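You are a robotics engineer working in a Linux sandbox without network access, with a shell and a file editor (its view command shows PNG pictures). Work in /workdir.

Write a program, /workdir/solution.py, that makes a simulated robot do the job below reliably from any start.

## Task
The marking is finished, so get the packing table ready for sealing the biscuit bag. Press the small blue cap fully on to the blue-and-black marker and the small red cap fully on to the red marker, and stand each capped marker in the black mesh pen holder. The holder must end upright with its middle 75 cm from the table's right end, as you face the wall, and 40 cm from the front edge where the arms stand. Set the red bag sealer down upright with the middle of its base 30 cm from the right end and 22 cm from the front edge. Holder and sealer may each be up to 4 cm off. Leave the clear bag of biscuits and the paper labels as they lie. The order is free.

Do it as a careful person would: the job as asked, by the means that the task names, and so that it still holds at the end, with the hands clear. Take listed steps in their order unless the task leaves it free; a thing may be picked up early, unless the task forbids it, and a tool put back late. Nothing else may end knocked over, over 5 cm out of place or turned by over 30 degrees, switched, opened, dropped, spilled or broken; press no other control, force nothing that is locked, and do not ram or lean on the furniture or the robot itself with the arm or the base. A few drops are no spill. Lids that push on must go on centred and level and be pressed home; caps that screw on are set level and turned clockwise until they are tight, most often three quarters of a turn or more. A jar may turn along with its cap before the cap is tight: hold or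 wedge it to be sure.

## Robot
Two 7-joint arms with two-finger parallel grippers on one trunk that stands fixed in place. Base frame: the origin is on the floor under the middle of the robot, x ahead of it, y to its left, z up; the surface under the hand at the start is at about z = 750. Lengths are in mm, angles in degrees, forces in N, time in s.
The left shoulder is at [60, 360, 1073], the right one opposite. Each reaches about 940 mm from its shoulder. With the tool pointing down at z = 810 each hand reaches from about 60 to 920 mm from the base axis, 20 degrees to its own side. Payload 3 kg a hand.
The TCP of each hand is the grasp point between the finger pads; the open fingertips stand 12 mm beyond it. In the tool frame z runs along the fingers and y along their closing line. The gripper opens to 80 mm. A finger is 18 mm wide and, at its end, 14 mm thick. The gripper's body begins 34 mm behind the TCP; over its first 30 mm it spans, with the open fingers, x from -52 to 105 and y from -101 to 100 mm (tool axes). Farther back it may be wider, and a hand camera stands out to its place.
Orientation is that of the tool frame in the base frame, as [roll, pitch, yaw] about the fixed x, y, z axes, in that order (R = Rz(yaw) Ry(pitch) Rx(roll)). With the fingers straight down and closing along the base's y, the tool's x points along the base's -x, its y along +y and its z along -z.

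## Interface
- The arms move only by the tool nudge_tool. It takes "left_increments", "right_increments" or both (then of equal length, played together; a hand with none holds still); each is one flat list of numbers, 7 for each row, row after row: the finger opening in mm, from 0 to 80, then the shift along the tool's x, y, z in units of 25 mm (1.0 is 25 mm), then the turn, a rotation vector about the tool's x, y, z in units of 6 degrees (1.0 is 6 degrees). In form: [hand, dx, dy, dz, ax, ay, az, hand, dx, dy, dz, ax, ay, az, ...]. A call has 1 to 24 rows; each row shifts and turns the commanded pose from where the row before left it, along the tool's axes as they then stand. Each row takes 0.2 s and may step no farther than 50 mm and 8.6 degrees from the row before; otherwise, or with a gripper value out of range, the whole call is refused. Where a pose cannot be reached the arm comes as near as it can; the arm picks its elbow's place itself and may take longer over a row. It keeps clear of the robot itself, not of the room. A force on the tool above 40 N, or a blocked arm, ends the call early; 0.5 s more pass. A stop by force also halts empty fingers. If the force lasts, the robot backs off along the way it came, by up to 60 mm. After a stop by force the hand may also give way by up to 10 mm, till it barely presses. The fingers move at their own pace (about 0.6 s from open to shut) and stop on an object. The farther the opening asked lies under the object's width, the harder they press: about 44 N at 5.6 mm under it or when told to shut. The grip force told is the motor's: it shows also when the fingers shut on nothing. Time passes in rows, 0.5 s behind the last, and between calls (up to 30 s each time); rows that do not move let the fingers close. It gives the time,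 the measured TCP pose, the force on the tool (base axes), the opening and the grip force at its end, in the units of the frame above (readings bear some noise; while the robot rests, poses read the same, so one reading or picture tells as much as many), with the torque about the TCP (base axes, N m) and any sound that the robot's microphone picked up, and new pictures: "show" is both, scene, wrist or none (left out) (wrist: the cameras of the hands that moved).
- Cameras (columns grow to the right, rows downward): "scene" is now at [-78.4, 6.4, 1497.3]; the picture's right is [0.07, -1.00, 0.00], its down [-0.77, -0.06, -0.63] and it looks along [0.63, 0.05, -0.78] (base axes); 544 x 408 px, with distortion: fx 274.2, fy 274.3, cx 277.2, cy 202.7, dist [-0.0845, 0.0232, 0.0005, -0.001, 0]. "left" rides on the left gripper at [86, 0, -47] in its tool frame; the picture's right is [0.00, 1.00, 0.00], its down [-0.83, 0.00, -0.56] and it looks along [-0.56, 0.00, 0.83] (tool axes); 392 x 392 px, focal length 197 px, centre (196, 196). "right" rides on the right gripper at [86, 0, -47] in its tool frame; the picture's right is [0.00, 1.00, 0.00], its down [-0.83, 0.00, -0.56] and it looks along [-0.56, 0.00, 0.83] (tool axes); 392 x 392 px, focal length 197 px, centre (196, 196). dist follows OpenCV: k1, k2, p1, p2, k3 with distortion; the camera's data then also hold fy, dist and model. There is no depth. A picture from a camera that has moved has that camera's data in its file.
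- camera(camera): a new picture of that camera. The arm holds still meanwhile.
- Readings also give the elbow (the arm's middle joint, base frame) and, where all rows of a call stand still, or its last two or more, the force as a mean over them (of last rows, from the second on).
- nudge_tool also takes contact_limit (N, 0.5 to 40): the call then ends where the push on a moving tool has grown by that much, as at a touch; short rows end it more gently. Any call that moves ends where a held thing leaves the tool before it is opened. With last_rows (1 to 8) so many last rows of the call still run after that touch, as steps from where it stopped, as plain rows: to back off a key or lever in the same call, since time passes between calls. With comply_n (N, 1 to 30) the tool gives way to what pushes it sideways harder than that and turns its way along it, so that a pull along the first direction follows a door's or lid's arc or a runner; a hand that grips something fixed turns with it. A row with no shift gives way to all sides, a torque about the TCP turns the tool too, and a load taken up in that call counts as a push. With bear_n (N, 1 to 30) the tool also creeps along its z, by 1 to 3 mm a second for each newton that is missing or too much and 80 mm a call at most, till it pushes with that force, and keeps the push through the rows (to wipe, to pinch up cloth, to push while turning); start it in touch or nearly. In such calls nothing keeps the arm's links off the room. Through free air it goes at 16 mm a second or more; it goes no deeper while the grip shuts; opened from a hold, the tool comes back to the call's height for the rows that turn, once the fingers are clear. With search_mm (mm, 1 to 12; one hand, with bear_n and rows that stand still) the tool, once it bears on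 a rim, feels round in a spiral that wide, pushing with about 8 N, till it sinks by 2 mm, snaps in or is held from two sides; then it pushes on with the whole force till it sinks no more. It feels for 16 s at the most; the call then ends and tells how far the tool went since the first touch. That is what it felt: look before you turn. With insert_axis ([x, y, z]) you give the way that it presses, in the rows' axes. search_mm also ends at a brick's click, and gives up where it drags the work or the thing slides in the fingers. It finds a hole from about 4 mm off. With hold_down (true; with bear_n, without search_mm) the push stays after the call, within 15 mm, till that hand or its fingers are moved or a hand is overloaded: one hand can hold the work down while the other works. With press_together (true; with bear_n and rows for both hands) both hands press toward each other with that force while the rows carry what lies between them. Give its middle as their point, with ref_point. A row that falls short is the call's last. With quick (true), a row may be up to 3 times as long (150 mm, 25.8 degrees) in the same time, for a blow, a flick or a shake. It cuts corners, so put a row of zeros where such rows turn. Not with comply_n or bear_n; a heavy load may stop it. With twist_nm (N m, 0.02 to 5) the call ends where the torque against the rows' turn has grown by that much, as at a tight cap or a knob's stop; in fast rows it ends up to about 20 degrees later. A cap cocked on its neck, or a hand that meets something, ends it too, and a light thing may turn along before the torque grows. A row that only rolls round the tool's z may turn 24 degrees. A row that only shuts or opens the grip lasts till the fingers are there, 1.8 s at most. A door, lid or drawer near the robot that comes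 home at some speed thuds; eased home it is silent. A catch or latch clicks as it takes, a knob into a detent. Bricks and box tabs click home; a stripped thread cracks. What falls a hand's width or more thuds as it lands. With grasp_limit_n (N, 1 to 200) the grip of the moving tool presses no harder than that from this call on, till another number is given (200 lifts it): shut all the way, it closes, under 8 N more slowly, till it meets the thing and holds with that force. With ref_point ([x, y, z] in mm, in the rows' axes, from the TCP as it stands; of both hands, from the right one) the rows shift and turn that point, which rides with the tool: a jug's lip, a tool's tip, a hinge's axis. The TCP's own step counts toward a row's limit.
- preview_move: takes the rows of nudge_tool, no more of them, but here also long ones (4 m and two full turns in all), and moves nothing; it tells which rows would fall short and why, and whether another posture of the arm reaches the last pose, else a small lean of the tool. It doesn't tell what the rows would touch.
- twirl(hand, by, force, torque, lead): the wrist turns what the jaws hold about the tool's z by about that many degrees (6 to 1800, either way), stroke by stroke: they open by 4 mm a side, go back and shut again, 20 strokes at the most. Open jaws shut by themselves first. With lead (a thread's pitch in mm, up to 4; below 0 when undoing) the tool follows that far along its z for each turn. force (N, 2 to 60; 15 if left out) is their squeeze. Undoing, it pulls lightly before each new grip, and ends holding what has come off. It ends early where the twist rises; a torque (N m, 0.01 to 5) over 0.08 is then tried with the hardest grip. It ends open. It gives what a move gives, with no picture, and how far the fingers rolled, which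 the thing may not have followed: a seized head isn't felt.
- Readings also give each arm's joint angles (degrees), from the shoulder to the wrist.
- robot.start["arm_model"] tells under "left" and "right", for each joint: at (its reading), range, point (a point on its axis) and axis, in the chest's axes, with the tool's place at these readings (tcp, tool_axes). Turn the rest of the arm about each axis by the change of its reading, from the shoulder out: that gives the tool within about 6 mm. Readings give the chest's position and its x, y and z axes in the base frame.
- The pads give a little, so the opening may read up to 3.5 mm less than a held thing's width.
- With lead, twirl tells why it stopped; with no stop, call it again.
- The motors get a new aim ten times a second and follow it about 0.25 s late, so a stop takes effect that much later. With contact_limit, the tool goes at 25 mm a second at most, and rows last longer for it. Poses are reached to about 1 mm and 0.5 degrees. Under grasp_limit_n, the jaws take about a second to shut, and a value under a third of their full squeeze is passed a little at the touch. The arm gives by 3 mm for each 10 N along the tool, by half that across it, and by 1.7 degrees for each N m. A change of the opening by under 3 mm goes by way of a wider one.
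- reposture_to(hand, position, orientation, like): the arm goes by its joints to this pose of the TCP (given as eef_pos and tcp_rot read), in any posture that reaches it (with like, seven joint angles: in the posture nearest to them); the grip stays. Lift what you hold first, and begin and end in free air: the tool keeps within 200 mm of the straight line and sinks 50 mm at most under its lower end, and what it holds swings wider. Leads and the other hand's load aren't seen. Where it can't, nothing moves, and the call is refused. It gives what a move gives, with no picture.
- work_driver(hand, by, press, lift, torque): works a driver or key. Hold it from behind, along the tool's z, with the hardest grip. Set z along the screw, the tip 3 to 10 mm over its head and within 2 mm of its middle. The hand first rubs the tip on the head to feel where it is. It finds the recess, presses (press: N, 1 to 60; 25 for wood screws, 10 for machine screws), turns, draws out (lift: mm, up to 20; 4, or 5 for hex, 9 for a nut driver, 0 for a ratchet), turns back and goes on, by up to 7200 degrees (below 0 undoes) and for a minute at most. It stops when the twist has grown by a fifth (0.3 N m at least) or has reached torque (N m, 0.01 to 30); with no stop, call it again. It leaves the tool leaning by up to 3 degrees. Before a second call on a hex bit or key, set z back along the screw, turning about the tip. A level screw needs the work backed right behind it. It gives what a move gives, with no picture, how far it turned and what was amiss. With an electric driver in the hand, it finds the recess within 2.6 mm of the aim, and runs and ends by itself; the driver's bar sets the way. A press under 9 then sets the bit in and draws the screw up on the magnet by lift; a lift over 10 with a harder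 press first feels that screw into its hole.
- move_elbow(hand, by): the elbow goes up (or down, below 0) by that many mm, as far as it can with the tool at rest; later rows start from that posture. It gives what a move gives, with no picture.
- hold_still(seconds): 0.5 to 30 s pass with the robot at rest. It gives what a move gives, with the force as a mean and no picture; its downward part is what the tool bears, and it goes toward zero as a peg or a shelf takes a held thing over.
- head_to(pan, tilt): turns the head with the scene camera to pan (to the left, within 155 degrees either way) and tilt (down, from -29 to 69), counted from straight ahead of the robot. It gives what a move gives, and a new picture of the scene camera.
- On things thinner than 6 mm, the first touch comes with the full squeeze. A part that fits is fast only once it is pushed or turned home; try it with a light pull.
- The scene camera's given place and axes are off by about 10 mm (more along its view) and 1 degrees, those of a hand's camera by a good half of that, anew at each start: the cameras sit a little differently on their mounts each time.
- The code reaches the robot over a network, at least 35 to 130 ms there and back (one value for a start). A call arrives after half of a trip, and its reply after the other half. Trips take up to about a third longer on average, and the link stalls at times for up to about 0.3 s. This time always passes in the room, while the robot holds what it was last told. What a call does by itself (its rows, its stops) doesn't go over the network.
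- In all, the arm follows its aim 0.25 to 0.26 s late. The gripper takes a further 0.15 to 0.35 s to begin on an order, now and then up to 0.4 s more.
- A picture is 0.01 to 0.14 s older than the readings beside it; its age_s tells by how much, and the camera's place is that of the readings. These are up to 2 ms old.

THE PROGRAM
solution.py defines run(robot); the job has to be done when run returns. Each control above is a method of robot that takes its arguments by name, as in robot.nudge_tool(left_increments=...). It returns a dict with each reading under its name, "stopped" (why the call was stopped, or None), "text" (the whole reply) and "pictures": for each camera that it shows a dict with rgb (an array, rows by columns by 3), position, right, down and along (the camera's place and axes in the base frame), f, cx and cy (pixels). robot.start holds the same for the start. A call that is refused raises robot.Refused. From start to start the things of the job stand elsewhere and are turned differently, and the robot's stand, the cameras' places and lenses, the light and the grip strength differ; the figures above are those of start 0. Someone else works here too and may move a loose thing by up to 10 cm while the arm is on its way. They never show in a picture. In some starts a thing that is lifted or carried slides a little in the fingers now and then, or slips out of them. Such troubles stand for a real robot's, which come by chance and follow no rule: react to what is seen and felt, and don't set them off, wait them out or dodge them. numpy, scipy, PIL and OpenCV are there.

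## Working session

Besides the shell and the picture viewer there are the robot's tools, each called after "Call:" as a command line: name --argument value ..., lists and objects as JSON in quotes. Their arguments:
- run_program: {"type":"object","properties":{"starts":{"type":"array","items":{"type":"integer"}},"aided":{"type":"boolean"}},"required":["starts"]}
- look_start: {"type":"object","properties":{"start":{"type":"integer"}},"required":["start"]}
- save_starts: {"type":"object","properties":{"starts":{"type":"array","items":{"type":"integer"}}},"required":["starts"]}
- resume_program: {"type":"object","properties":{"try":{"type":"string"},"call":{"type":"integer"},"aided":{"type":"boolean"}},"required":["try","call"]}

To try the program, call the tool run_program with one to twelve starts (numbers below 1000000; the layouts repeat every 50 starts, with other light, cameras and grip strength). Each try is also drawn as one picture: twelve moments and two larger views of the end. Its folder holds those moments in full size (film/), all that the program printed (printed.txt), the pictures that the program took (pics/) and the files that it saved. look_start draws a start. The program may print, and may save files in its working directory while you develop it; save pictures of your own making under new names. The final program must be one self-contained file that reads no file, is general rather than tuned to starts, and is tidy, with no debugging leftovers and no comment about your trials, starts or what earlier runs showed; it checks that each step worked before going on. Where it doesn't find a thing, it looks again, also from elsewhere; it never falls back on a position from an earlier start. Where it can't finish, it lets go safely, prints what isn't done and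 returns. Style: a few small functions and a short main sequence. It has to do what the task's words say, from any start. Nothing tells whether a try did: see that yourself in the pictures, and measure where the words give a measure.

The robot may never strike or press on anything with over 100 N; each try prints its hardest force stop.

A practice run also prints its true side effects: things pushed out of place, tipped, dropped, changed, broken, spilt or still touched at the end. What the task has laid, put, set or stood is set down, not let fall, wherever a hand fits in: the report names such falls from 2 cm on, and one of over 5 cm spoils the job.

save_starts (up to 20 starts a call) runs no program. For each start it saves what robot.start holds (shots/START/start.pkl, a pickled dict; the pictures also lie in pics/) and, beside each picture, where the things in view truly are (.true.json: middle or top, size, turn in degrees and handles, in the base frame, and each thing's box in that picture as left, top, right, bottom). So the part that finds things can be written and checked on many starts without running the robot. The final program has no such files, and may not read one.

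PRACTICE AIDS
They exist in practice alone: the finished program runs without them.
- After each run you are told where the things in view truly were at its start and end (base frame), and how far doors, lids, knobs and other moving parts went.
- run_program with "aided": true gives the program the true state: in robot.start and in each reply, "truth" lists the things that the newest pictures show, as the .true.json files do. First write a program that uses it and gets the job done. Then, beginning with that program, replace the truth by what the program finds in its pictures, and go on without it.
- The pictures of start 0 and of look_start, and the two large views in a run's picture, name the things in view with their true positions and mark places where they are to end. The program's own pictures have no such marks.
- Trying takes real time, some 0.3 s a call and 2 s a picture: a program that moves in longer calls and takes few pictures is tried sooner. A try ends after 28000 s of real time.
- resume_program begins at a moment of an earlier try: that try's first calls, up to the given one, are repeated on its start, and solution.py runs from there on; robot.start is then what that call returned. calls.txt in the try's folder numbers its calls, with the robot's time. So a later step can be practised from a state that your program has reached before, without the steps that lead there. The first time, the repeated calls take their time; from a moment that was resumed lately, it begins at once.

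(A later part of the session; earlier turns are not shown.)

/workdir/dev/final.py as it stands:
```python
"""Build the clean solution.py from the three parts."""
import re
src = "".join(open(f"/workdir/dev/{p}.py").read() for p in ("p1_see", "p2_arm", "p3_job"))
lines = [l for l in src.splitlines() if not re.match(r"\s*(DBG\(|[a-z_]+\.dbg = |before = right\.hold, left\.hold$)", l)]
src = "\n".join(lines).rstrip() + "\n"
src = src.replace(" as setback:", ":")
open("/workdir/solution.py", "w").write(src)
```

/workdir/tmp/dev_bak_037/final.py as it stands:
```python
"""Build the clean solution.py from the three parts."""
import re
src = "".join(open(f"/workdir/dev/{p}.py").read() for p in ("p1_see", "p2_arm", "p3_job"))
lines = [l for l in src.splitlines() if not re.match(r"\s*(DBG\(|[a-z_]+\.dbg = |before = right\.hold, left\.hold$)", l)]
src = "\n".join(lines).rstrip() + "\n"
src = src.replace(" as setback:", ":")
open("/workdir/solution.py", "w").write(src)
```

Call:
run_program --starts '[335795,433027,599790,316943,865634,565837,906661,345410,514302,826667]'

```text
start 335795: the program ran to its end; ended at 324 s after 167 calls; force stops 0; side effects: none; picture: runs/048_start335795/film.png
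truly, at the start (base frame, mm): mesh pen holder middle [632.0, 264.0, 796.0], turned -32.0 degrees; packing table top [640.0, 50.0, 750.0], turned -90.0 degrees; blue marker pen middle [355.0, 130.0, 755.0], turned -90.0 degrees; red marker pen middle [485.0, -200.0, 755.0], turned -90.0 degrees; bag sealer middle [750.0, -320.0, 789.0], turned 4.0 degrees; sealer arm middle [680.0, -325.0, 919.0], turned to 0.1 degrees (shut 0.0, open 70.0); red marker cap middle [520.0, -150.0, 763.0], turned -90.0 degrees; sticky label middle [520.0, 237.0, 752.0], turned -59.0 degrees; backing paper middle [520.0, 237.0, 750.0], turned -59.0 degrees; blue marker cap middle [550.0, 150.0, 763.0], turned -90.0 degrees; chocolate tart middle [510.0, -32.0, 766.0], turned -33.0 degrees
truly, at the end (base frame, mm): mesh pen holder middle [696.0, 130.0, 796.0], turned -33.0 degrees; packing table top [640.0, 50.0, 750.0], turned -90.0 degrees; blue marker pen middle [687.0, 168.0, 818.0], turned 171.0 degrees; red marker pen middle [658.0, 121.0, 818.0], turned -31.0 degrees; bag sealer middle [520.0, -318.0, 789.0], turned 4.0 degrees; sealer arm middle [450.0, -323.0, 920.0], turned to -0.0 degrees (shut 0.0, open 70.0); blue marker cap middle [685.0, 182.0, 872.0], turned -83.0 degrees; sealer timer dial middle [648.0, -308.0, 780.0], turned to 77.1 degrees (shut 0.0, open 270.0); sticky label middle [520.0, 237.0, 752.0], turned -59.0 degrees; pillow biscuit middle [490.0, 16.0, 767.0], turned 23.0 degrees; pillow biscuit middle [459.0, 21.0, 755.0], turned -69.0 degrees; chocolate tart middle [504.0, 18.0, 756.0], turned -72.0 degrees; pillow biscuit middle [477.0, 15.0, 755.0], turned 16.0 degrees; pillow biscuit middle [484.0, -6.0, 765.0], turned 32.0 degrees; chocolate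 tart middle [510.0, -32.0, 766.0], turned -33.0 degrees; pillow biscuit middle [494.0, -56.0, 755.0], turned -102.0 degrees
truly, parts that move: sealer arm turns from 0 (shut) to 70 (open) degrees: 0.1 at the start, -0 to 0.1 on the way, -0 at the end; sealer timer dial turns from 0 (shut) to 270 (open) degrees: 77.1 at the start, 77.1 to 77.1 on the way, 77.1 at the end
36 SETBACK the red marker was missed do>do>cap_marker>fetch>pick
The table is ready.
calls 167 pics 36 cpu 28

start 433027: the program ran to its end; ended at 284 s after 147 calls; force stops 0; side effects: none; picture: runs/048_start433027/film.png
truly, at the start (base frame, mm): mesh pen holder middle [611.0, 333.0, 796.0], turned -155.0 degrees; packing table top [640.0, 100.0, 750.0], turned -90.0 degrees; blue marker pen middle [355.0, 180.0, 755.0], turned -90.0 degrees; red marker pen middle [485.0, -150.0, 755.0], turned -90.0 degrees; bag sealer middle [670.0, -178.0, 789.0], turned -60.0 degrees; sealer arm middle [635.0, -117.0, 920.0], turned to 0.1 degrees (shut 0.0, open 70.0); red marker cap middle [520.0, -100.0, 763.0], turned -90.0 degrees; sticky label middle [520.0, 287.0, 752.0], turned -59.0 degrees; blue marker cap middle [550.0, 200.0, 763.0], turned -90.0 degrees; chocolate tart middle [510.0, 18.0, 766.0], turned -33.0 degrees; pillow biscuit middle [519.0, 11.0, 755.0], turned -11.0 degrees; pillow biscuit middle [494.0, -6.0, 755.0], turned -102.0 degrees; pillow biscuit middle [534.0, 30.0, 755.0], turned -60.0 degrees; biscuit bag middle [557.0, 51.0, 755.0]; pillow biscuit middle [537.0, 54.0, 755.0], turned -52.0 degrees; pillow biscuit middle [522.0, 45.0, 755.0], turned -2.0 degrees
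truly, at the end (base frame, mm): mesh pen holder middle [701.0, 187.0, 796.0], turned -154.0 degrees; packing table top [640.0, 100.0, 750.0], turned -90.0 degrees; blue marker pen middle [666.0, 200.0, 817.0], turned -169.0 degrees; red marker pen middle [689.0, 150.0, 818.0], turned -17.0 degrees; bag sealer middle [525.0, -267.0, 789.0], turned -60.0 degrees; sealer arm middle [491.0, -207.0, 919.0], turned to 0.8 degrees (shut 0.0, open 70.0); blue marker cap middle [649.0, 203.0, 871.0], turned -59.0 degrees; red marker cap middle [683.0, 136.0, 872.0], turned -72.0 degrees; sticky label middle [520.0, 287.0, 752.0], turned -59.0 degrees; sealer timer dial middle [589.0, -378.0, 780.0], turned to 77.1 degrees (shut 0.0, open 270.0); pillow biscuit middle [490.0, 66.0, 767.0], turned 23.0 degrees; pillow biscuit middle [459.0, 71.0, 755.0], turned -69.0 degrees; chocolate tart middle [504.0, 68.0, 756.0], turned -72.0 degrees; pillow biscuit middle [477.0, 65.0, 755.0], turned 16.0 degrees; pillow biscuit middle [484.0, 44.0, 765.0], turned 32.0 degrees; pillow biscuit middle [482.0, 50.0, 755.0], turned 27.0 degrees
truly, parts that move: sealer arm turns from 0 (shut) to 70 (open) degrees: 0.1 at the start, -0 to 0.8 on the way, 0.8 at the end; sealer timer dial turns from 0 (shut) to 270 (open) degrees: 77.1 at the start, 77.1 to 77.1 on the way, 77.1 at the end; sealer switch pin slides from 0 (shut) to 5 (open) mm: -0 at the start, -0 to -0 on the way, -0 at the end
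The table is ready.
calls 147 pics 30 cpu 30

start 599790: the program ran to its end; ended at 283 s after 142 calls; force stops 0; side effects: none; picture: runs/048_start599790/film.png
truly, at the start (base frame, mm): mesh pen holder middle [661.0, 257.0, 796.0], turned 71.0 degrees; packing table top [690.0, 0.0, 750.0], turned -90.0 degrees; blue marker pen middle [405.0, 80.0, 755.0], turned -90.0 degrees; red marker pen middle [535.0, -250.0, 755.0], turned -90.0 degrees; bag sealer middle [780.0, -207.0, 789.0], turned -13.0 degrees; sealer arm middle [712.0, -191.0, 919.0], turned to 0.1 degrees (shut 0.0, open 70.0); sticky label middle [569.0, 187.0, 752.0], turned -59.0 degrees; backing paper middle [569.0, 187.0, 750.0], turned -59.0 degrees; red marker cap middle [570.0, -200.0, 763.0], turned -90.0 degrees; blue marker cap middle [600.0, 100.0, 763.0], turned -90.0 degrees; chocolate tart middle [560.0, -82.0, 766.0], turned -33.0 degrees; pillow biscuit middle [544.0, -106.0, 755.0], turned -102.0 degrees; pillow biscuit middle [534.0, -56.0, 765.0], turned 32.0 degrees; pillow biscuit middle [534.0, -67.0, 755.0], turned -3.0 degrees; pillow biscuit middle [540.0, -34.0, 767.0], turned 23.0 degrees; pillow biscuit middle [554.0, -60.0, 755.0], turned 20.0 degrees
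truly, at the end (base frame, mm): mesh pen holder middle [751.0, 79.0, 796.0], turned 71.0 degrees; packing table top [690.0, 0.0, 750.0], turned -90.0 degrees; blue marker pen middle [734.0, 114.0, 818.0], turned 166.0 degrees; red marker pen middle [715.0, 62.0, 818.0], turned -37.0 degrees; bag sealer middle [572.0, -368.0, 789.0], turned -14.0 degrees; sealer arm middle [504.0, -351.0, 920.0], turned to 0.0 degrees (shut 0.0, open 70.0); sticky label middle [569.0, 187.0, 752.0], turned -59.0 degrees; blue marker cap middle [727.0, 128.0, 872.0], turned -104.0 degrees; red marker cap middle [703.0, 56.0, 872.0], turned -101.0 degrees; chocolate tart middle [560.0, -82.0, 766.0], turned -33.0 degrees; pillow biscuit middle [544.0, -106.0, 755.0], turned -102.0 degrees; pillow biscuit middle [584.0, -70.0, 755.0], turned -60.0 degrees; pillow biscuit middle [534.0, -56.0, 765.0], turned 32.0 degrees; pillow biscuit middle [554.0, -60.0, 755.0], turned 20.0 degrees; biscuit bag middle [607.0, -49.0, 755.0]; pillow biscuit middle [534.0, -67.0, 755.0], turned -3.0 degrees
truly, parts that move: sealer arm turns from 0 (shut) to 70 (open) degrees: 0.1 at the start, -0 to 0.1 on the way, 0 at the end; sealer switch pin slides from 0 (shut) to 5 (open) mm: -0 at the start, -0 to -0 on the way, -0 at the end
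100 hold blue cap d [0.2 8.5] 0.0 0.76 42
The table is ready.
calls 142 pics 30 cpu 26

start 316943: the program ran to its end; ended at 303 s after 158 calls; force stops 0; side effects: none; picture: runs/048_start316943/film.png
truly, at the start (base frame, mm): mesh pen holder middle [675.0, 241.0, 796.0], turned 56.0 degrees; packing table top [690.0, 100.0, 750.0], turned -90.0 degrees; blue marker pen middle [405.0, 180.0, 755.0], turned -90.0 degrees; red marker pen middle [535.0, -150.0, 755.0], turned -90.0 degrees; bag sealer middle [760.0, -290.0, 789.0], turned -35.0 degrees; sealer arm middle [702.0, -250.0, 919.0], turned to 0.1 degrees (shut 0.0, open 70.0); red marker cap middle [570.0, -100.0, 763.0], turned -90.0 degrees; blue marker cap middle [600.0, 200.0, 763.0], turned -90.0 degrees; pillow biscuit middle [544.0, -6.0, 755.0], turned -102.0 degrees; chocolate tart middle [560.0, 18.0, 766.0], turned -33.0 degrees; sticky label middle [570.0, 287.0, 752.0], turned -59.0 degrees; backing paper middle [570.0, 287.0, 750.0], turned -59.0 degrees; pillow biscuit middle [569.0, 11.0, 755.0], turned -11.0 degrees; pillow biscuit middle [549.0, 14.0, 755.0], turned -68.0 degrees; pillow biscuit middle [584.0, 30.0, 755.0], turned -60.0 degrees; biscuit bag middle [607.0, 51.0, 755.0]
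truly, at the end (base frame, mm): mesh pen holder middle [750.0, 178.0, 796.0], turned 55.0 degrees; packing table top [690.0, 100.0, 750.0], turned -90.0 degrees; blue marker pen middle [743.0, 216.0, 818.0], turned 166.0 degrees; red marker pen middle [712.0, 171.0, 818.0], turned -18.0 degrees; bag sealer middle [580.0, -272.0, 789.0], turned -14.0 degrees; sealer arm middle [511.0, -256.0, 920.0], turned to -0.0 degrees (shut 0.0, open 70.0); red marker cap middle [697.0, 169.0, 872.0], turned -71.0 degrees; blue marker cap middle [740.0, 232.0, 871.0], turned -89.0 degrees; sticky label middle [570.0, 287.0, 752.0], turned -59.0 degrees; pillow biscuit middle [540.0, 66.0, 767.0], turned 23.0 degrees; pillow biscuit middle [509.0, 71.0, 755.0], turned -69.0 degrees; pillow biscuit middle [527.0, 65.0, 755.0], turned 16.0 degrees; chocolate tart middle [554.0, 68.0, 756.0], turned -72.0 degrees; pillow biscuit middle [534.0, 44.0, 765.0], turned 32.0 degrees; pillow biscuit middle [532.0, 50.0, 755.0], turned 27.0 degrees; pillow biscuit middle [554.0, 40.0, 755.0], turned 20.0 degrees
truly, parts that move: sealer arm turns from 0 (shut) to 70 (open) degrees: 0.1 at the start, 0 to 0.1 on the way, -0 at the end
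124 SETBACK the sealer is not where it was do>do>carry>pick>approach>sight
The table is ready.
calls 158 pics 35 cpu 24

start 865634: the program ran to its end; ended at 281 s after 140 calls; force stops 0; side effects: none; picture: runs/048_start865634/film.png
truly, at the start (base frame, mm): mesh pen holder middle [589.0, 162.0, 796.0], turned -180.0 degrees; packing table top [640.0, 0.0, 750.0], turned -90.0 degrees; blue marker pen middle [355.0, 80.0, 755.0], turned -90.0 degrees; red marker pen middle [485.0, -250.0, 755.0], turned -90.0 degrees; bag sealer middle [673.0, -337.0, 789.0], turned -73.0 degrees; sealer arm middle [653.0, -270.0, 919.0], turned to 0.1 degrees (shut 0.0, open 70.0); sticky label middle [519.0, 187.0, 752.0], turned -59.0 degrees; backing paper middle [519.0, 187.0, 750.0], turned -59.0 degrees; blue marker cap middle [550.0, 100.0, 763.0], turned -90.0 degrees; red marker cap middle [520.0, -200.0, 763.0], turned -90.0 degrees; pillow biscuit middle [490.0, -34.0, 767.0], turned 23.0 degrees; chocolate tart middle [504.0, -32.0, 756.0], turned -72.0 degrees; pillow biscuit middle [477.0, -35.0, 755.0], turned 16.0 degrees; pillow biscuit middle [459.0, -29.0, 755.0], turned -69.0 degrees; pillow biscuit middle [494.0, -106.0, 755.0], turned -102.0 degrees; pillow biscuit middle [537.0, -46.0, 755.0], turned -52.0 degrees
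truly, at the end (base frame, mm): mesh pen holder middle [699.0, 87.0, 796.0], turned -179.0 degrees; packing table top [640.0, 0.0, 750.0], turned -90.0 degrees; blue marker pen middle [672.0, 59.0, 818.0], turned 165.0 degrees; red marker pen middle [671.0, 114.0, 818.0], turned -16.0 degrees; bag sealer middle [522.0, -377.0, 789.0], turned -74.0 degrees; sealer arm middle [502.0, -309.0, 919.0], turned to 0.3 degrees (shut 0.0, open 70.0); sticky label middle [519.0, 187.0, 752.0], turned -59.0 degrees; blue marker cap middle [661.0, 49.0, 872.0], turned -81.0 degrees; chocolate tart middle [510.0, -82.0, 766.0], turned -33.0 degrees; pillow biscuit middle [494.0, -106.0, 755.0], turned -102.0 degrees; pillow biscuit middle [534.0, -70.0, 755.0], turned -60.0 degrees; biscuit bag middle [557.0, -49.0, 755.0]; pillow biscuit middle [522.0, -55.0, 755.0], turned -2.0 degrees; pillow biscuit middle [537.0, -46.0, 755.0], turned -52.0 degrees; pillow biscuit middle [484.0, -56.0, 765.0], turned 32.0 degrees; pillow biscuit middle [504.0, -60.0, 755.0], turned 20.0 degrees
truly, parts that move: sealer arm turns from 0 (shut) to 70 (open) degrees: 0.1 at the start, -0 to 0.3 on the way, 0.3 at the end; sealer timer dial turns from 0 (shut) to 270 (open) degrees: 77.1 at the start, 77.1 to 77.1 on the way, 77.1 at the end
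The table is ready.
calls 140 pics 30 cpu 29

start 565837: the program ran to its end; ended at 288 s after 143 calls; force stops 0; side effects: none; picture: runs/048_start565837/film.png
truly, at the start (base frame, mm): mesh pen holder middle [752.0, 341.0, 796.0], turned 93.0 degrees; packing table top [740.0, 50.0, 750.0], turned -90.0 degrees; blue marker pen middle [455.0, 130.0, 755.0], turned -90.0 degrees; red marker pen middle [585.0, -200.0, 755.0], turned -90.0 degrees; bag sealer middle [860.0, -197.0, 789.0], turned -57.0 degrees; sticky label middle [619.0, 237.0, 752.0], turned -59.0 degrees; blue marker cap middle [650.0, 150.0, 763.0], turned -90.0 degrees; sealer arm middle [822.0, -138.0, 919.0], turned to 0.1 degrees (shut 0.0, open 70.0); red marker cap middle [620.0, -150.0, 763.0], turned -90.0 degrees; chocolate tart middle [610.0, -32.0, 766.0], turned -33.0 degrees; pillow biscuit middle [594.0, -56.0, 755.0], turned -102.0 degrees; pillow biscuit middle [584.0, -6.0, 765.0], turned 32.0 degrees; pillow biscuit middle [584.0, -17.0, 755.0], turned -3.0 degrees; pillow biscuit middle [590.0, 16.0, 767.0], turned 23.0 degrees; pillow biscuit middle [582.0, 0.0, 755.0], turned 27.0 degrees; pillow biscuit middle [604.0, -10.0, 755.0], turned 20.0 degrees
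truly, at the end (base frame, mm): mesh pen holder middle [801.0, 135.0, 796.0], turned 93.0 degrees; packing table top [740.0, 50.0, 750.0], turned -90.0 degrees; blue marker pen middle [775.0, 106.0, 818.0], turned 168.0 degrees; red marker pen middle [772.0, 160.0, 818.0], turned -9.0 degrees; bag sealer middle [636.0, -317.0, 789.0], turned -53.0 degrees; sealer arm middle [594.0, -261.0, 919.0], turned to 0.1 degrees (shut 0.0, open 70.0); sticky label middle [619.0, 237.0, 752.0], turned -59.0 degrees; red marker cap middle [761.0, 170.0, 872.0], turned -63.0 degrees; blue marker cap middle [765.0, 95.0, 872.0], turned -80.0 degrees; pillow biscuit middle [594.0, -56.0, 755.0], turned -102.0 degrees; chocolate tart middle [610.0, -32.0, 766.0], turned -33.0 degrees; pillow biscuit middle [559.0, 21.0, 755.0], turned -69.0 degrees; pillow biscuit middle [590.0, 16.0, 767.0], turned 23.0 degrees
truly, parts that move: sealer arm turns from 0 (shut) to 70 (open) degrees: 0.1 at the start, -0 to 0.1 on the way, 0.1 at the end; sealer timer dial turns from 0 (shut) to 270 (open) degrees: 77.1 at the start, 77.1 to 77.1 on the way, 77.1 at the end
The table is ready.
calls 143 pics 30 cpu 28

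start 906661: the program ran to its end; ended at 280 s after 147 calls; force stops 0; side effects: none; picture: runs/048_start906661/film.png
truly, at the start (base frame, mm): mesh pen holder middle [688.0, 341.0, 796.0], turned 56.0 degrees; packing table top [690.0, 50.0, 750.0], turned -90.0 degrees; blue marker pen middle [405.0, 130.0, 755.0], turned -90.0 degrees; red marker pen middle [535.0, -200.0, 755.0], turned -90.0 degrees; bag sealer middle [775.0, -199.0, 789.0], turned 8.0 degrees; sealer arm middle [705.0, -209.0, 919.0], turned to 0.1 degrees (shut 0.0, open 70.0); red marker cap middle [570.0, -150.0, 763.0], turned -90.0 degrees; sticky label middle [570.0, 237.0, 752.0], turned -59.0 degrees; blue marker cap middle [600.0, 150.0, 763.0], turned -90.0 degrees; chocolate tart middle [560.0, -32.0, 766.0], turned -33.0 degrees; pillow biscuit middle [544.0, -56.0, 755.0], turned -102.0 degrees; pillow biscuit middle [534.0, -6.0, 765.0], turned 32.0 degrees; pillow biscuit middle [584.0, -20.0, 755.0], turned -60.0 degrees; pillow biscuit middle [534.0, -17.0, 755.0], turned -3.0 degrees; pillow biscuit middle [554.0, -10.0, 755.0], turned 20.0 degrees
truly, at the end (base frame, mm): mesh pen holder middle [750.0, 136.0, 796.0], turned 56.0 degrees; packing table top [690.0, 50.0, 750.0], turned -90.0 degrees; blue marker pen middle [744.0, 174.0, 818.0], turned 156.0 degrees; red marker pen middle [713.0, 129.0, 818.0], turned -18.0 degrees; bag sealer middle [561.0, -315.0, 789.0], turned 8.0 degrees; sealer arm middle [491.0, -324.0, 920.0], turned to -0.0 degrees (shut 0.0, open 70.0); sealer timer dial middle [687.0, -298.0, 780.0], turned to 77.1 degrees (shut 0.0, open 270.0); red marker cap middle [697.0, 126.0, 871.0], turned -71.0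 degrees; blue marker cap middle [739.0, 189.0, 871.0], turned -90.0 degrees; sticky label middle [570.0, 237.0, 752.0], turned -59.0 degrees; pillow biscuit middle [544.0, -56.0, 755.0], turned -102.0 degrees; pillow biscuit middle [540.0, 16.0, 767.0], turned 23.0 degrees; chocolate tart middle [560.0, -32.0, 766.0], turned -33.0 degrees; pillow biscuit middle [509.0, 21.0, 755.0], turned -69.0 degrees; pillow biscuit middle [527.0, 15.0, 755.0], turned 16.0 degrees; chocolate tart middle [554.0, 18.0, 756.0], turned -72.0 degrees
truly, parts that move: sealer arm turns from 0 (shut) to 70 (open) degrees: 0.1 at the start, -0 to 0.1 on the way, -0 at the end; sealer timer dial turns from 0 (shut) to 270 (open) degrees: 77.1 at the start, 77.1 to 77.1 on the way, 77.1 at the end
The table is ready.
calls 147 pics 30 cpu 28

start 345410: the program ran to its end; ended at 308 s after 163 calls; force stops 0; side effects: none; picture: runs/048_start345410/film.png
truly, at the start (base frame, mm): mesh pen holder middle [615.0, 324.0, 796.0], turned -117.0 degrees; packing table top [640.0, 50.0, 750.0], turned -90.0 degrees; blue marker pen middle [355.0, 130.0, 755.0], turned -90.0 degrees; red marker pen middle [485.0, -200.0, 755.0], turned -90.0 degrees; bag sealer middle [687.0, -262.0, 789.0], turned -68.0 degrees; sealer arm middle [661.0, -197.0, 920.0], turned to 0.1 degrees (shut 0.0, open 70.0); red marker cap middle [520.0, -150.0, 763.0], turned -90.0 degrees; blue marker cap middle [550.0, 150.0, 763.0], turned -90.0 degrees; sticky label middle [520.0, 237.0, 752.0], turned -59.0 degrees; chocolate tart middle [510.0, -32.0, 766.0], turned -33.0 degrees; pillow biscuit middle [494.0, -56.0, 755.0], turned -102.0 degrees; pillow biscuit middle [534.0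, -20.0, 755.0], turned -60.0 degrees; pillow biscuit middle [484.0, -6.0, 765.0], turned 32.0 degrees; biscuit bag middle [557.0, 1.0, 755.0]; pillow biscuit middle [522.0, -5.0, 755.0], turned -2.0 degrees; pillow biscuit middle [504.0, -10.0, 755.0], turned 20.0 degrees
truly, at the end (base frame, mm): mesh pen holder middle [700.0, 133.0, 796.0], turned -117.0 degrees; packing table top [640.0, 50.0, 750.0], turned -90.0 degrees; blue marker pen middle [688.0, 170.0, 818.0], turned 148.0 degrees; red marker pen middle [663.0, 121.0, 818.0], turned -30.0 degrees; bag sealer middle [525.0, -328.0, 789.0], turned -69.0 degrees; sealer arm middle [499.0, -263.0, 919.0], turned to 0.1 degrees (shut 0.0, open 70.0); blue marker cap middle [683.0, 184.0, 872.0], turned -79.0 degrees; sticky label middle [520.0, 237.0, 752.0], turned -59.0 degrees; sealer timer dial middle [572.0, -447.0, 780.0], turned to 77.1 degrees (shut 0.0, open 270.0); pillow biscuit middle [490.0, 16.0, 767.0], turned 23.0 degrees; pillow biscuit middle [459.0, 21.0, 755.0], turned -69.0 degrees; chocolate tart middle [504.0, 18.0, 756.0], turned -72.0 degrees; pillow biscuit middle [477.0, 15.0, 755.0], turned 16.0 degrees; pillow biscuit middle [484.0, -6.0, 765.0], turned 32.0 degrees
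truly, parts that move: sealer arm turns from 0 (shut) to 70 (open) degrees: 0.1 at the start, -0 to 0.1 on the way, 0.1 at the end; sealer timer dial turns from 0 (shut) to 270 (open) degrees: 77.1 at the start, 77.1 to 77.1 on the way, 77.1 at the end
46 hold red cap d [-2.8 12.5] 0.0 0.55 36
49 miss (0, 0) 27.9 F [-0.5  0.1 -0.4]
56 press (0, 2) 4.6 False F [-1.6  0.2 -1.7]
57 press (0, 2) 5.0 False F [-1.6 -0.4  0.3]
57 miss (0, 2) 5.0 F [-1.6 -0.4  0.3]
60 miss (0, -2) 27.6 F [-0.2 -0.4 -1.6]
66 hold red cap d [4.8 6.3] 2.4 0.88 56
The table is ready.
calls 163 pics 33 cpu 26

start 514302: the program ran to its end; ended at 389 s after 217 calls; force stops 0; side effects: none; picture: runs/048_start514302/film.png
truly, at the start (base frame, mm): mesh pen holder middle [703.0, 298.0, 796.0], turned -77.0 degrees; packing table top [740.0, 50.0, 750.0], turned -90.0 degrees; blue marker pen middle [455.0, 130.0, 755.0], turned -90.0 degrees; red marker pen middle [585.0, -200.0, 755.0], turned -91.0 degrees; bag sealer middle [799.0, -219.0, 789.0], turned 49.0 degrees; sealer arm middle [753.0, -272.0, 919.0], turned to 0.1 degrees (shut 0.0, open 70.0); red marker cap middle [620.0, -150.0, 763.0], turned -90.0 degrees; sticky label middle [620.0, 237.0, 752.0], turned -59.0 degrees; pillow biscuit middle [594.0, -56.0, 755.0], turned -102.0 degrees; chocolate tart middle [610.0, -32.0, 766.0], turned -33.0 degrees; pillow biscuit middle [584.0, -6.0, 765.0], turned 32.0 degrees; blue marker cap middle [650.0, 150.0, 763.0], turned -90.0 degrees; pillow biscuit middle [634.0, -20.0, 755.0], turned -60.0 degrees; pillow biscuit middle [584.0, -17.0, 755.0], turned -3.0 degrees; pillow biscuit middle [604.0, -10.0, 755.0], turned 20.0 degrees; pillow biscuit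 middle [622.0, -5.0, 755.0], turned -2.0 degrees
truly, at the end (base frame, mm): mesh pen holder middle [802.0, 132.0, 796.0], turned -76.0 degrees; packing table top [740.0, 50.0, 750.0], turned -90.0 degrees; blue marker pen middle [781.0, 99.0, 818.0], turned 140.0 degrees; red marker pen middle [768.0, 152.0, 818.0], turned -93.0 degrees; bag sealer middle [619.0, -321.0, 789.0], turned 48.0 degrees; sealer arm middle [572.0, -373.0, 920.0], turned to 0.0 degrees (shut 0.0, open 70.0); sealer timer dial middle [705.0, -226.0, 780.0], turned to 77.1 degrees (shut 0.0, open 270.0); sticky label middle [620.0, 237.0, 752.0], turned -59.0 degrees; red marker cap middle [756.0, 160.0, 872.0], turned -54.0 degrees; pillow biscuit middle [594.0, -56.0, 755.0], turned -102.0 degrees; chocolate tart middle [610.0, -32.0, 766.0], turned -33.0 degrees; blue marker cap middle [775.0, 86.0, 872.0], turned -100.0 degrees; pillow biscuit middle [634.0, -20.0, 755.0], turned -60.0 degrees; pillow biscuit middle [559.0, 20.0, 755.0], turned -69.0 degrees; pillow biscuit middle [584.0, -6.0, 765.0], turned 32.0 degrees; pillow biscuit middle [590.0, 16.0, 767.0], turned 23.0 degrees
truly, parts that move: sealer arm turns from 0 (shut) to 70 (open) degrees: 0.1 at the start, 0 to 0.1 on the way, 0 at the end; sealer timer dial turns from 0 (shut) to 270 (open) degrees: 77.1 at the start, 77.1 to 77.1 on the way, 77.1 at the end; sealer switch pin slides from 0 (shut) to 5 (open) mm: -0 at the start, -0 to -0 on the way, -0 at the end
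32 SETBACK the red marker was missed do>do>cap_marker>fetch>pick
57 SETBACK the red marker was missed do>do>cap_marker>fetch>pick
98 miss (0, 0) 20.2 F [-0.7  0.1 -1. ]
179 SETBACK the sealer did not come off the table do>do>carry>pick
The table is ready.
calls 217 pics 45 cpu 33

start 826667: the program ran to its end; ended at 290 s after 155 calls; force stops 0; side effects: none; picture: runs/048_start826667/film.png
truly, at the start (base frame, mm): mesh pen holder middle [702.0, 279.0, 796.0], turned -31.0 degrees; packing table top [690.0, 50.0, 750.0], turned -90.0 degrees; blue marker pen middle [405.0, 130.0, 755.0], turned -90.0 degrees; red marker pen middle [535.0, -200.0, 755.0], turned -90.0 degrees; bag sealer middle [738.0, -234.0, 789.0], turned -116.0 degrees; sealer arm middle [769.0, -171.0, 919.0], turned to 0.1 degrees (shut 0.0, open 70.0); red marker cap middle [570.0, -150.0, 763.0], turned -90.0 degrees; sealer timer dial middle [682.0, -349.0, 780.0], turned to 77.1 degrees (shut 0.0, open 270.0); pillow biscuit middle [544.0, -56.0, 755.0], turned -102.0 degrees; chocolate tart middle [560.0, -32.0, 766.0], turned -33.0 degrees; pillow biscuit middle [549.0, -36.0, 755.0], turned -68.0 degrees; pillow biscuit middle [534.0, -6.0, 765.0], turned 32.0 degrees; pillow biscuit middle [584.0, -20.0, 755.0], turned -60.0 degrees; pillow biscuit middle [534.0, -17.0, 755.0], turned -3.0 degrees; pillow biscuit middle [554.0, -10.0, 755.0], turned 20.0 degrees; pillow biscuit middle [572.0, -5.0, 755.0], turned -2.0 degrees
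truly, at the end (base frame, mm): mesh pen holder middle [749.0, 130.0, 796.0], turned -32.0 degrees; packing table top [690.0, 50.0, 750.0], turned -90.0 degrees; blue marker pen middle [740.0, 168.0, 818.0], turned 175.0 degrees; red marker pen middle [710.0, 121.0, 818.0], turned -16.0 degrees; bag sealer middle [566.0, -318.0, 789.0], turned -116.0 degrees; sealer arm middle [597.0, -255.0, 920.0], turned to -0.0 degrees (shut 0.0, open 70.0); red marker cap middle [697.0, 118.0, 872.0], turned -68.0 degrees; blue marker cap middle [736.0, 181.0, 873.0], turned -84.0 degrees; sticky label middle [570.0, 237.0, 752.0], turned -59.0 degrees; sealer timer dial middle [509.0, -433.0, 780.0], turned to 77.1 degrees (shut 0.0, open 270.0); pillow biscuit middle [540.0, 16.0, 767.0], turned 23.0 degrees; pillow biscuit middle [509.0, 21.0, 755.0], turned -69.0 degrees; pillow biscuit middle [544.0, -56.0, 755.0], turned -102.0 degrees; chocolate tart middle [560.0, -32.0, 766.0], turned -33.0 degrees; pillow biscuit middle [527.0, 15.0, 755.0], turned 16.0 degrees; chocolate tart middle [554.0, 18.0, 756.0], turned -72.0 degrees
truly, parts that move: sealer arm turns from 0 (shut) to 70 (open) degrees: 0.1 at the start, -0 to 0.1 on the way, -0 at the end; sealer timer dial turns from 0 (shut) to 270 (open) degrees: 77.1 at the start, 77.1 to 77.1 on the way, 77.1 at the end; sealer switch pin slides from 0 (shut) to 5 (open) mm: -0 at the start, -0 to -0 on the way, -0 at the end
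104 miss (0, 0) 21.6 F [-0.3 -0.1 -0.7]
110 miss (0, 2) 21.2 F [ 1.   0.6 -2.2]
The table is ready.
calls 155 pics 30 cpu 25
```

```bash
cd /workdir && python dev/final.py && python dev/lint.py && wc solution.py && cmp solution.py tmp/solution_clean_047.py && echo same
```

```text
unused top: ['run']
unused methods: []
attrs never read: []
unused in pick {'G'}
longest: [(28, 'pick'), (25, 'fit'), (23, 'stand_marker'), (23, 'outline'), (22, 'grasps'), (21, 'run'), (21, 'press_cap_on'), (21, 'find')] 131
long lines: []
 1365  8118 63706 solution.py
same
```

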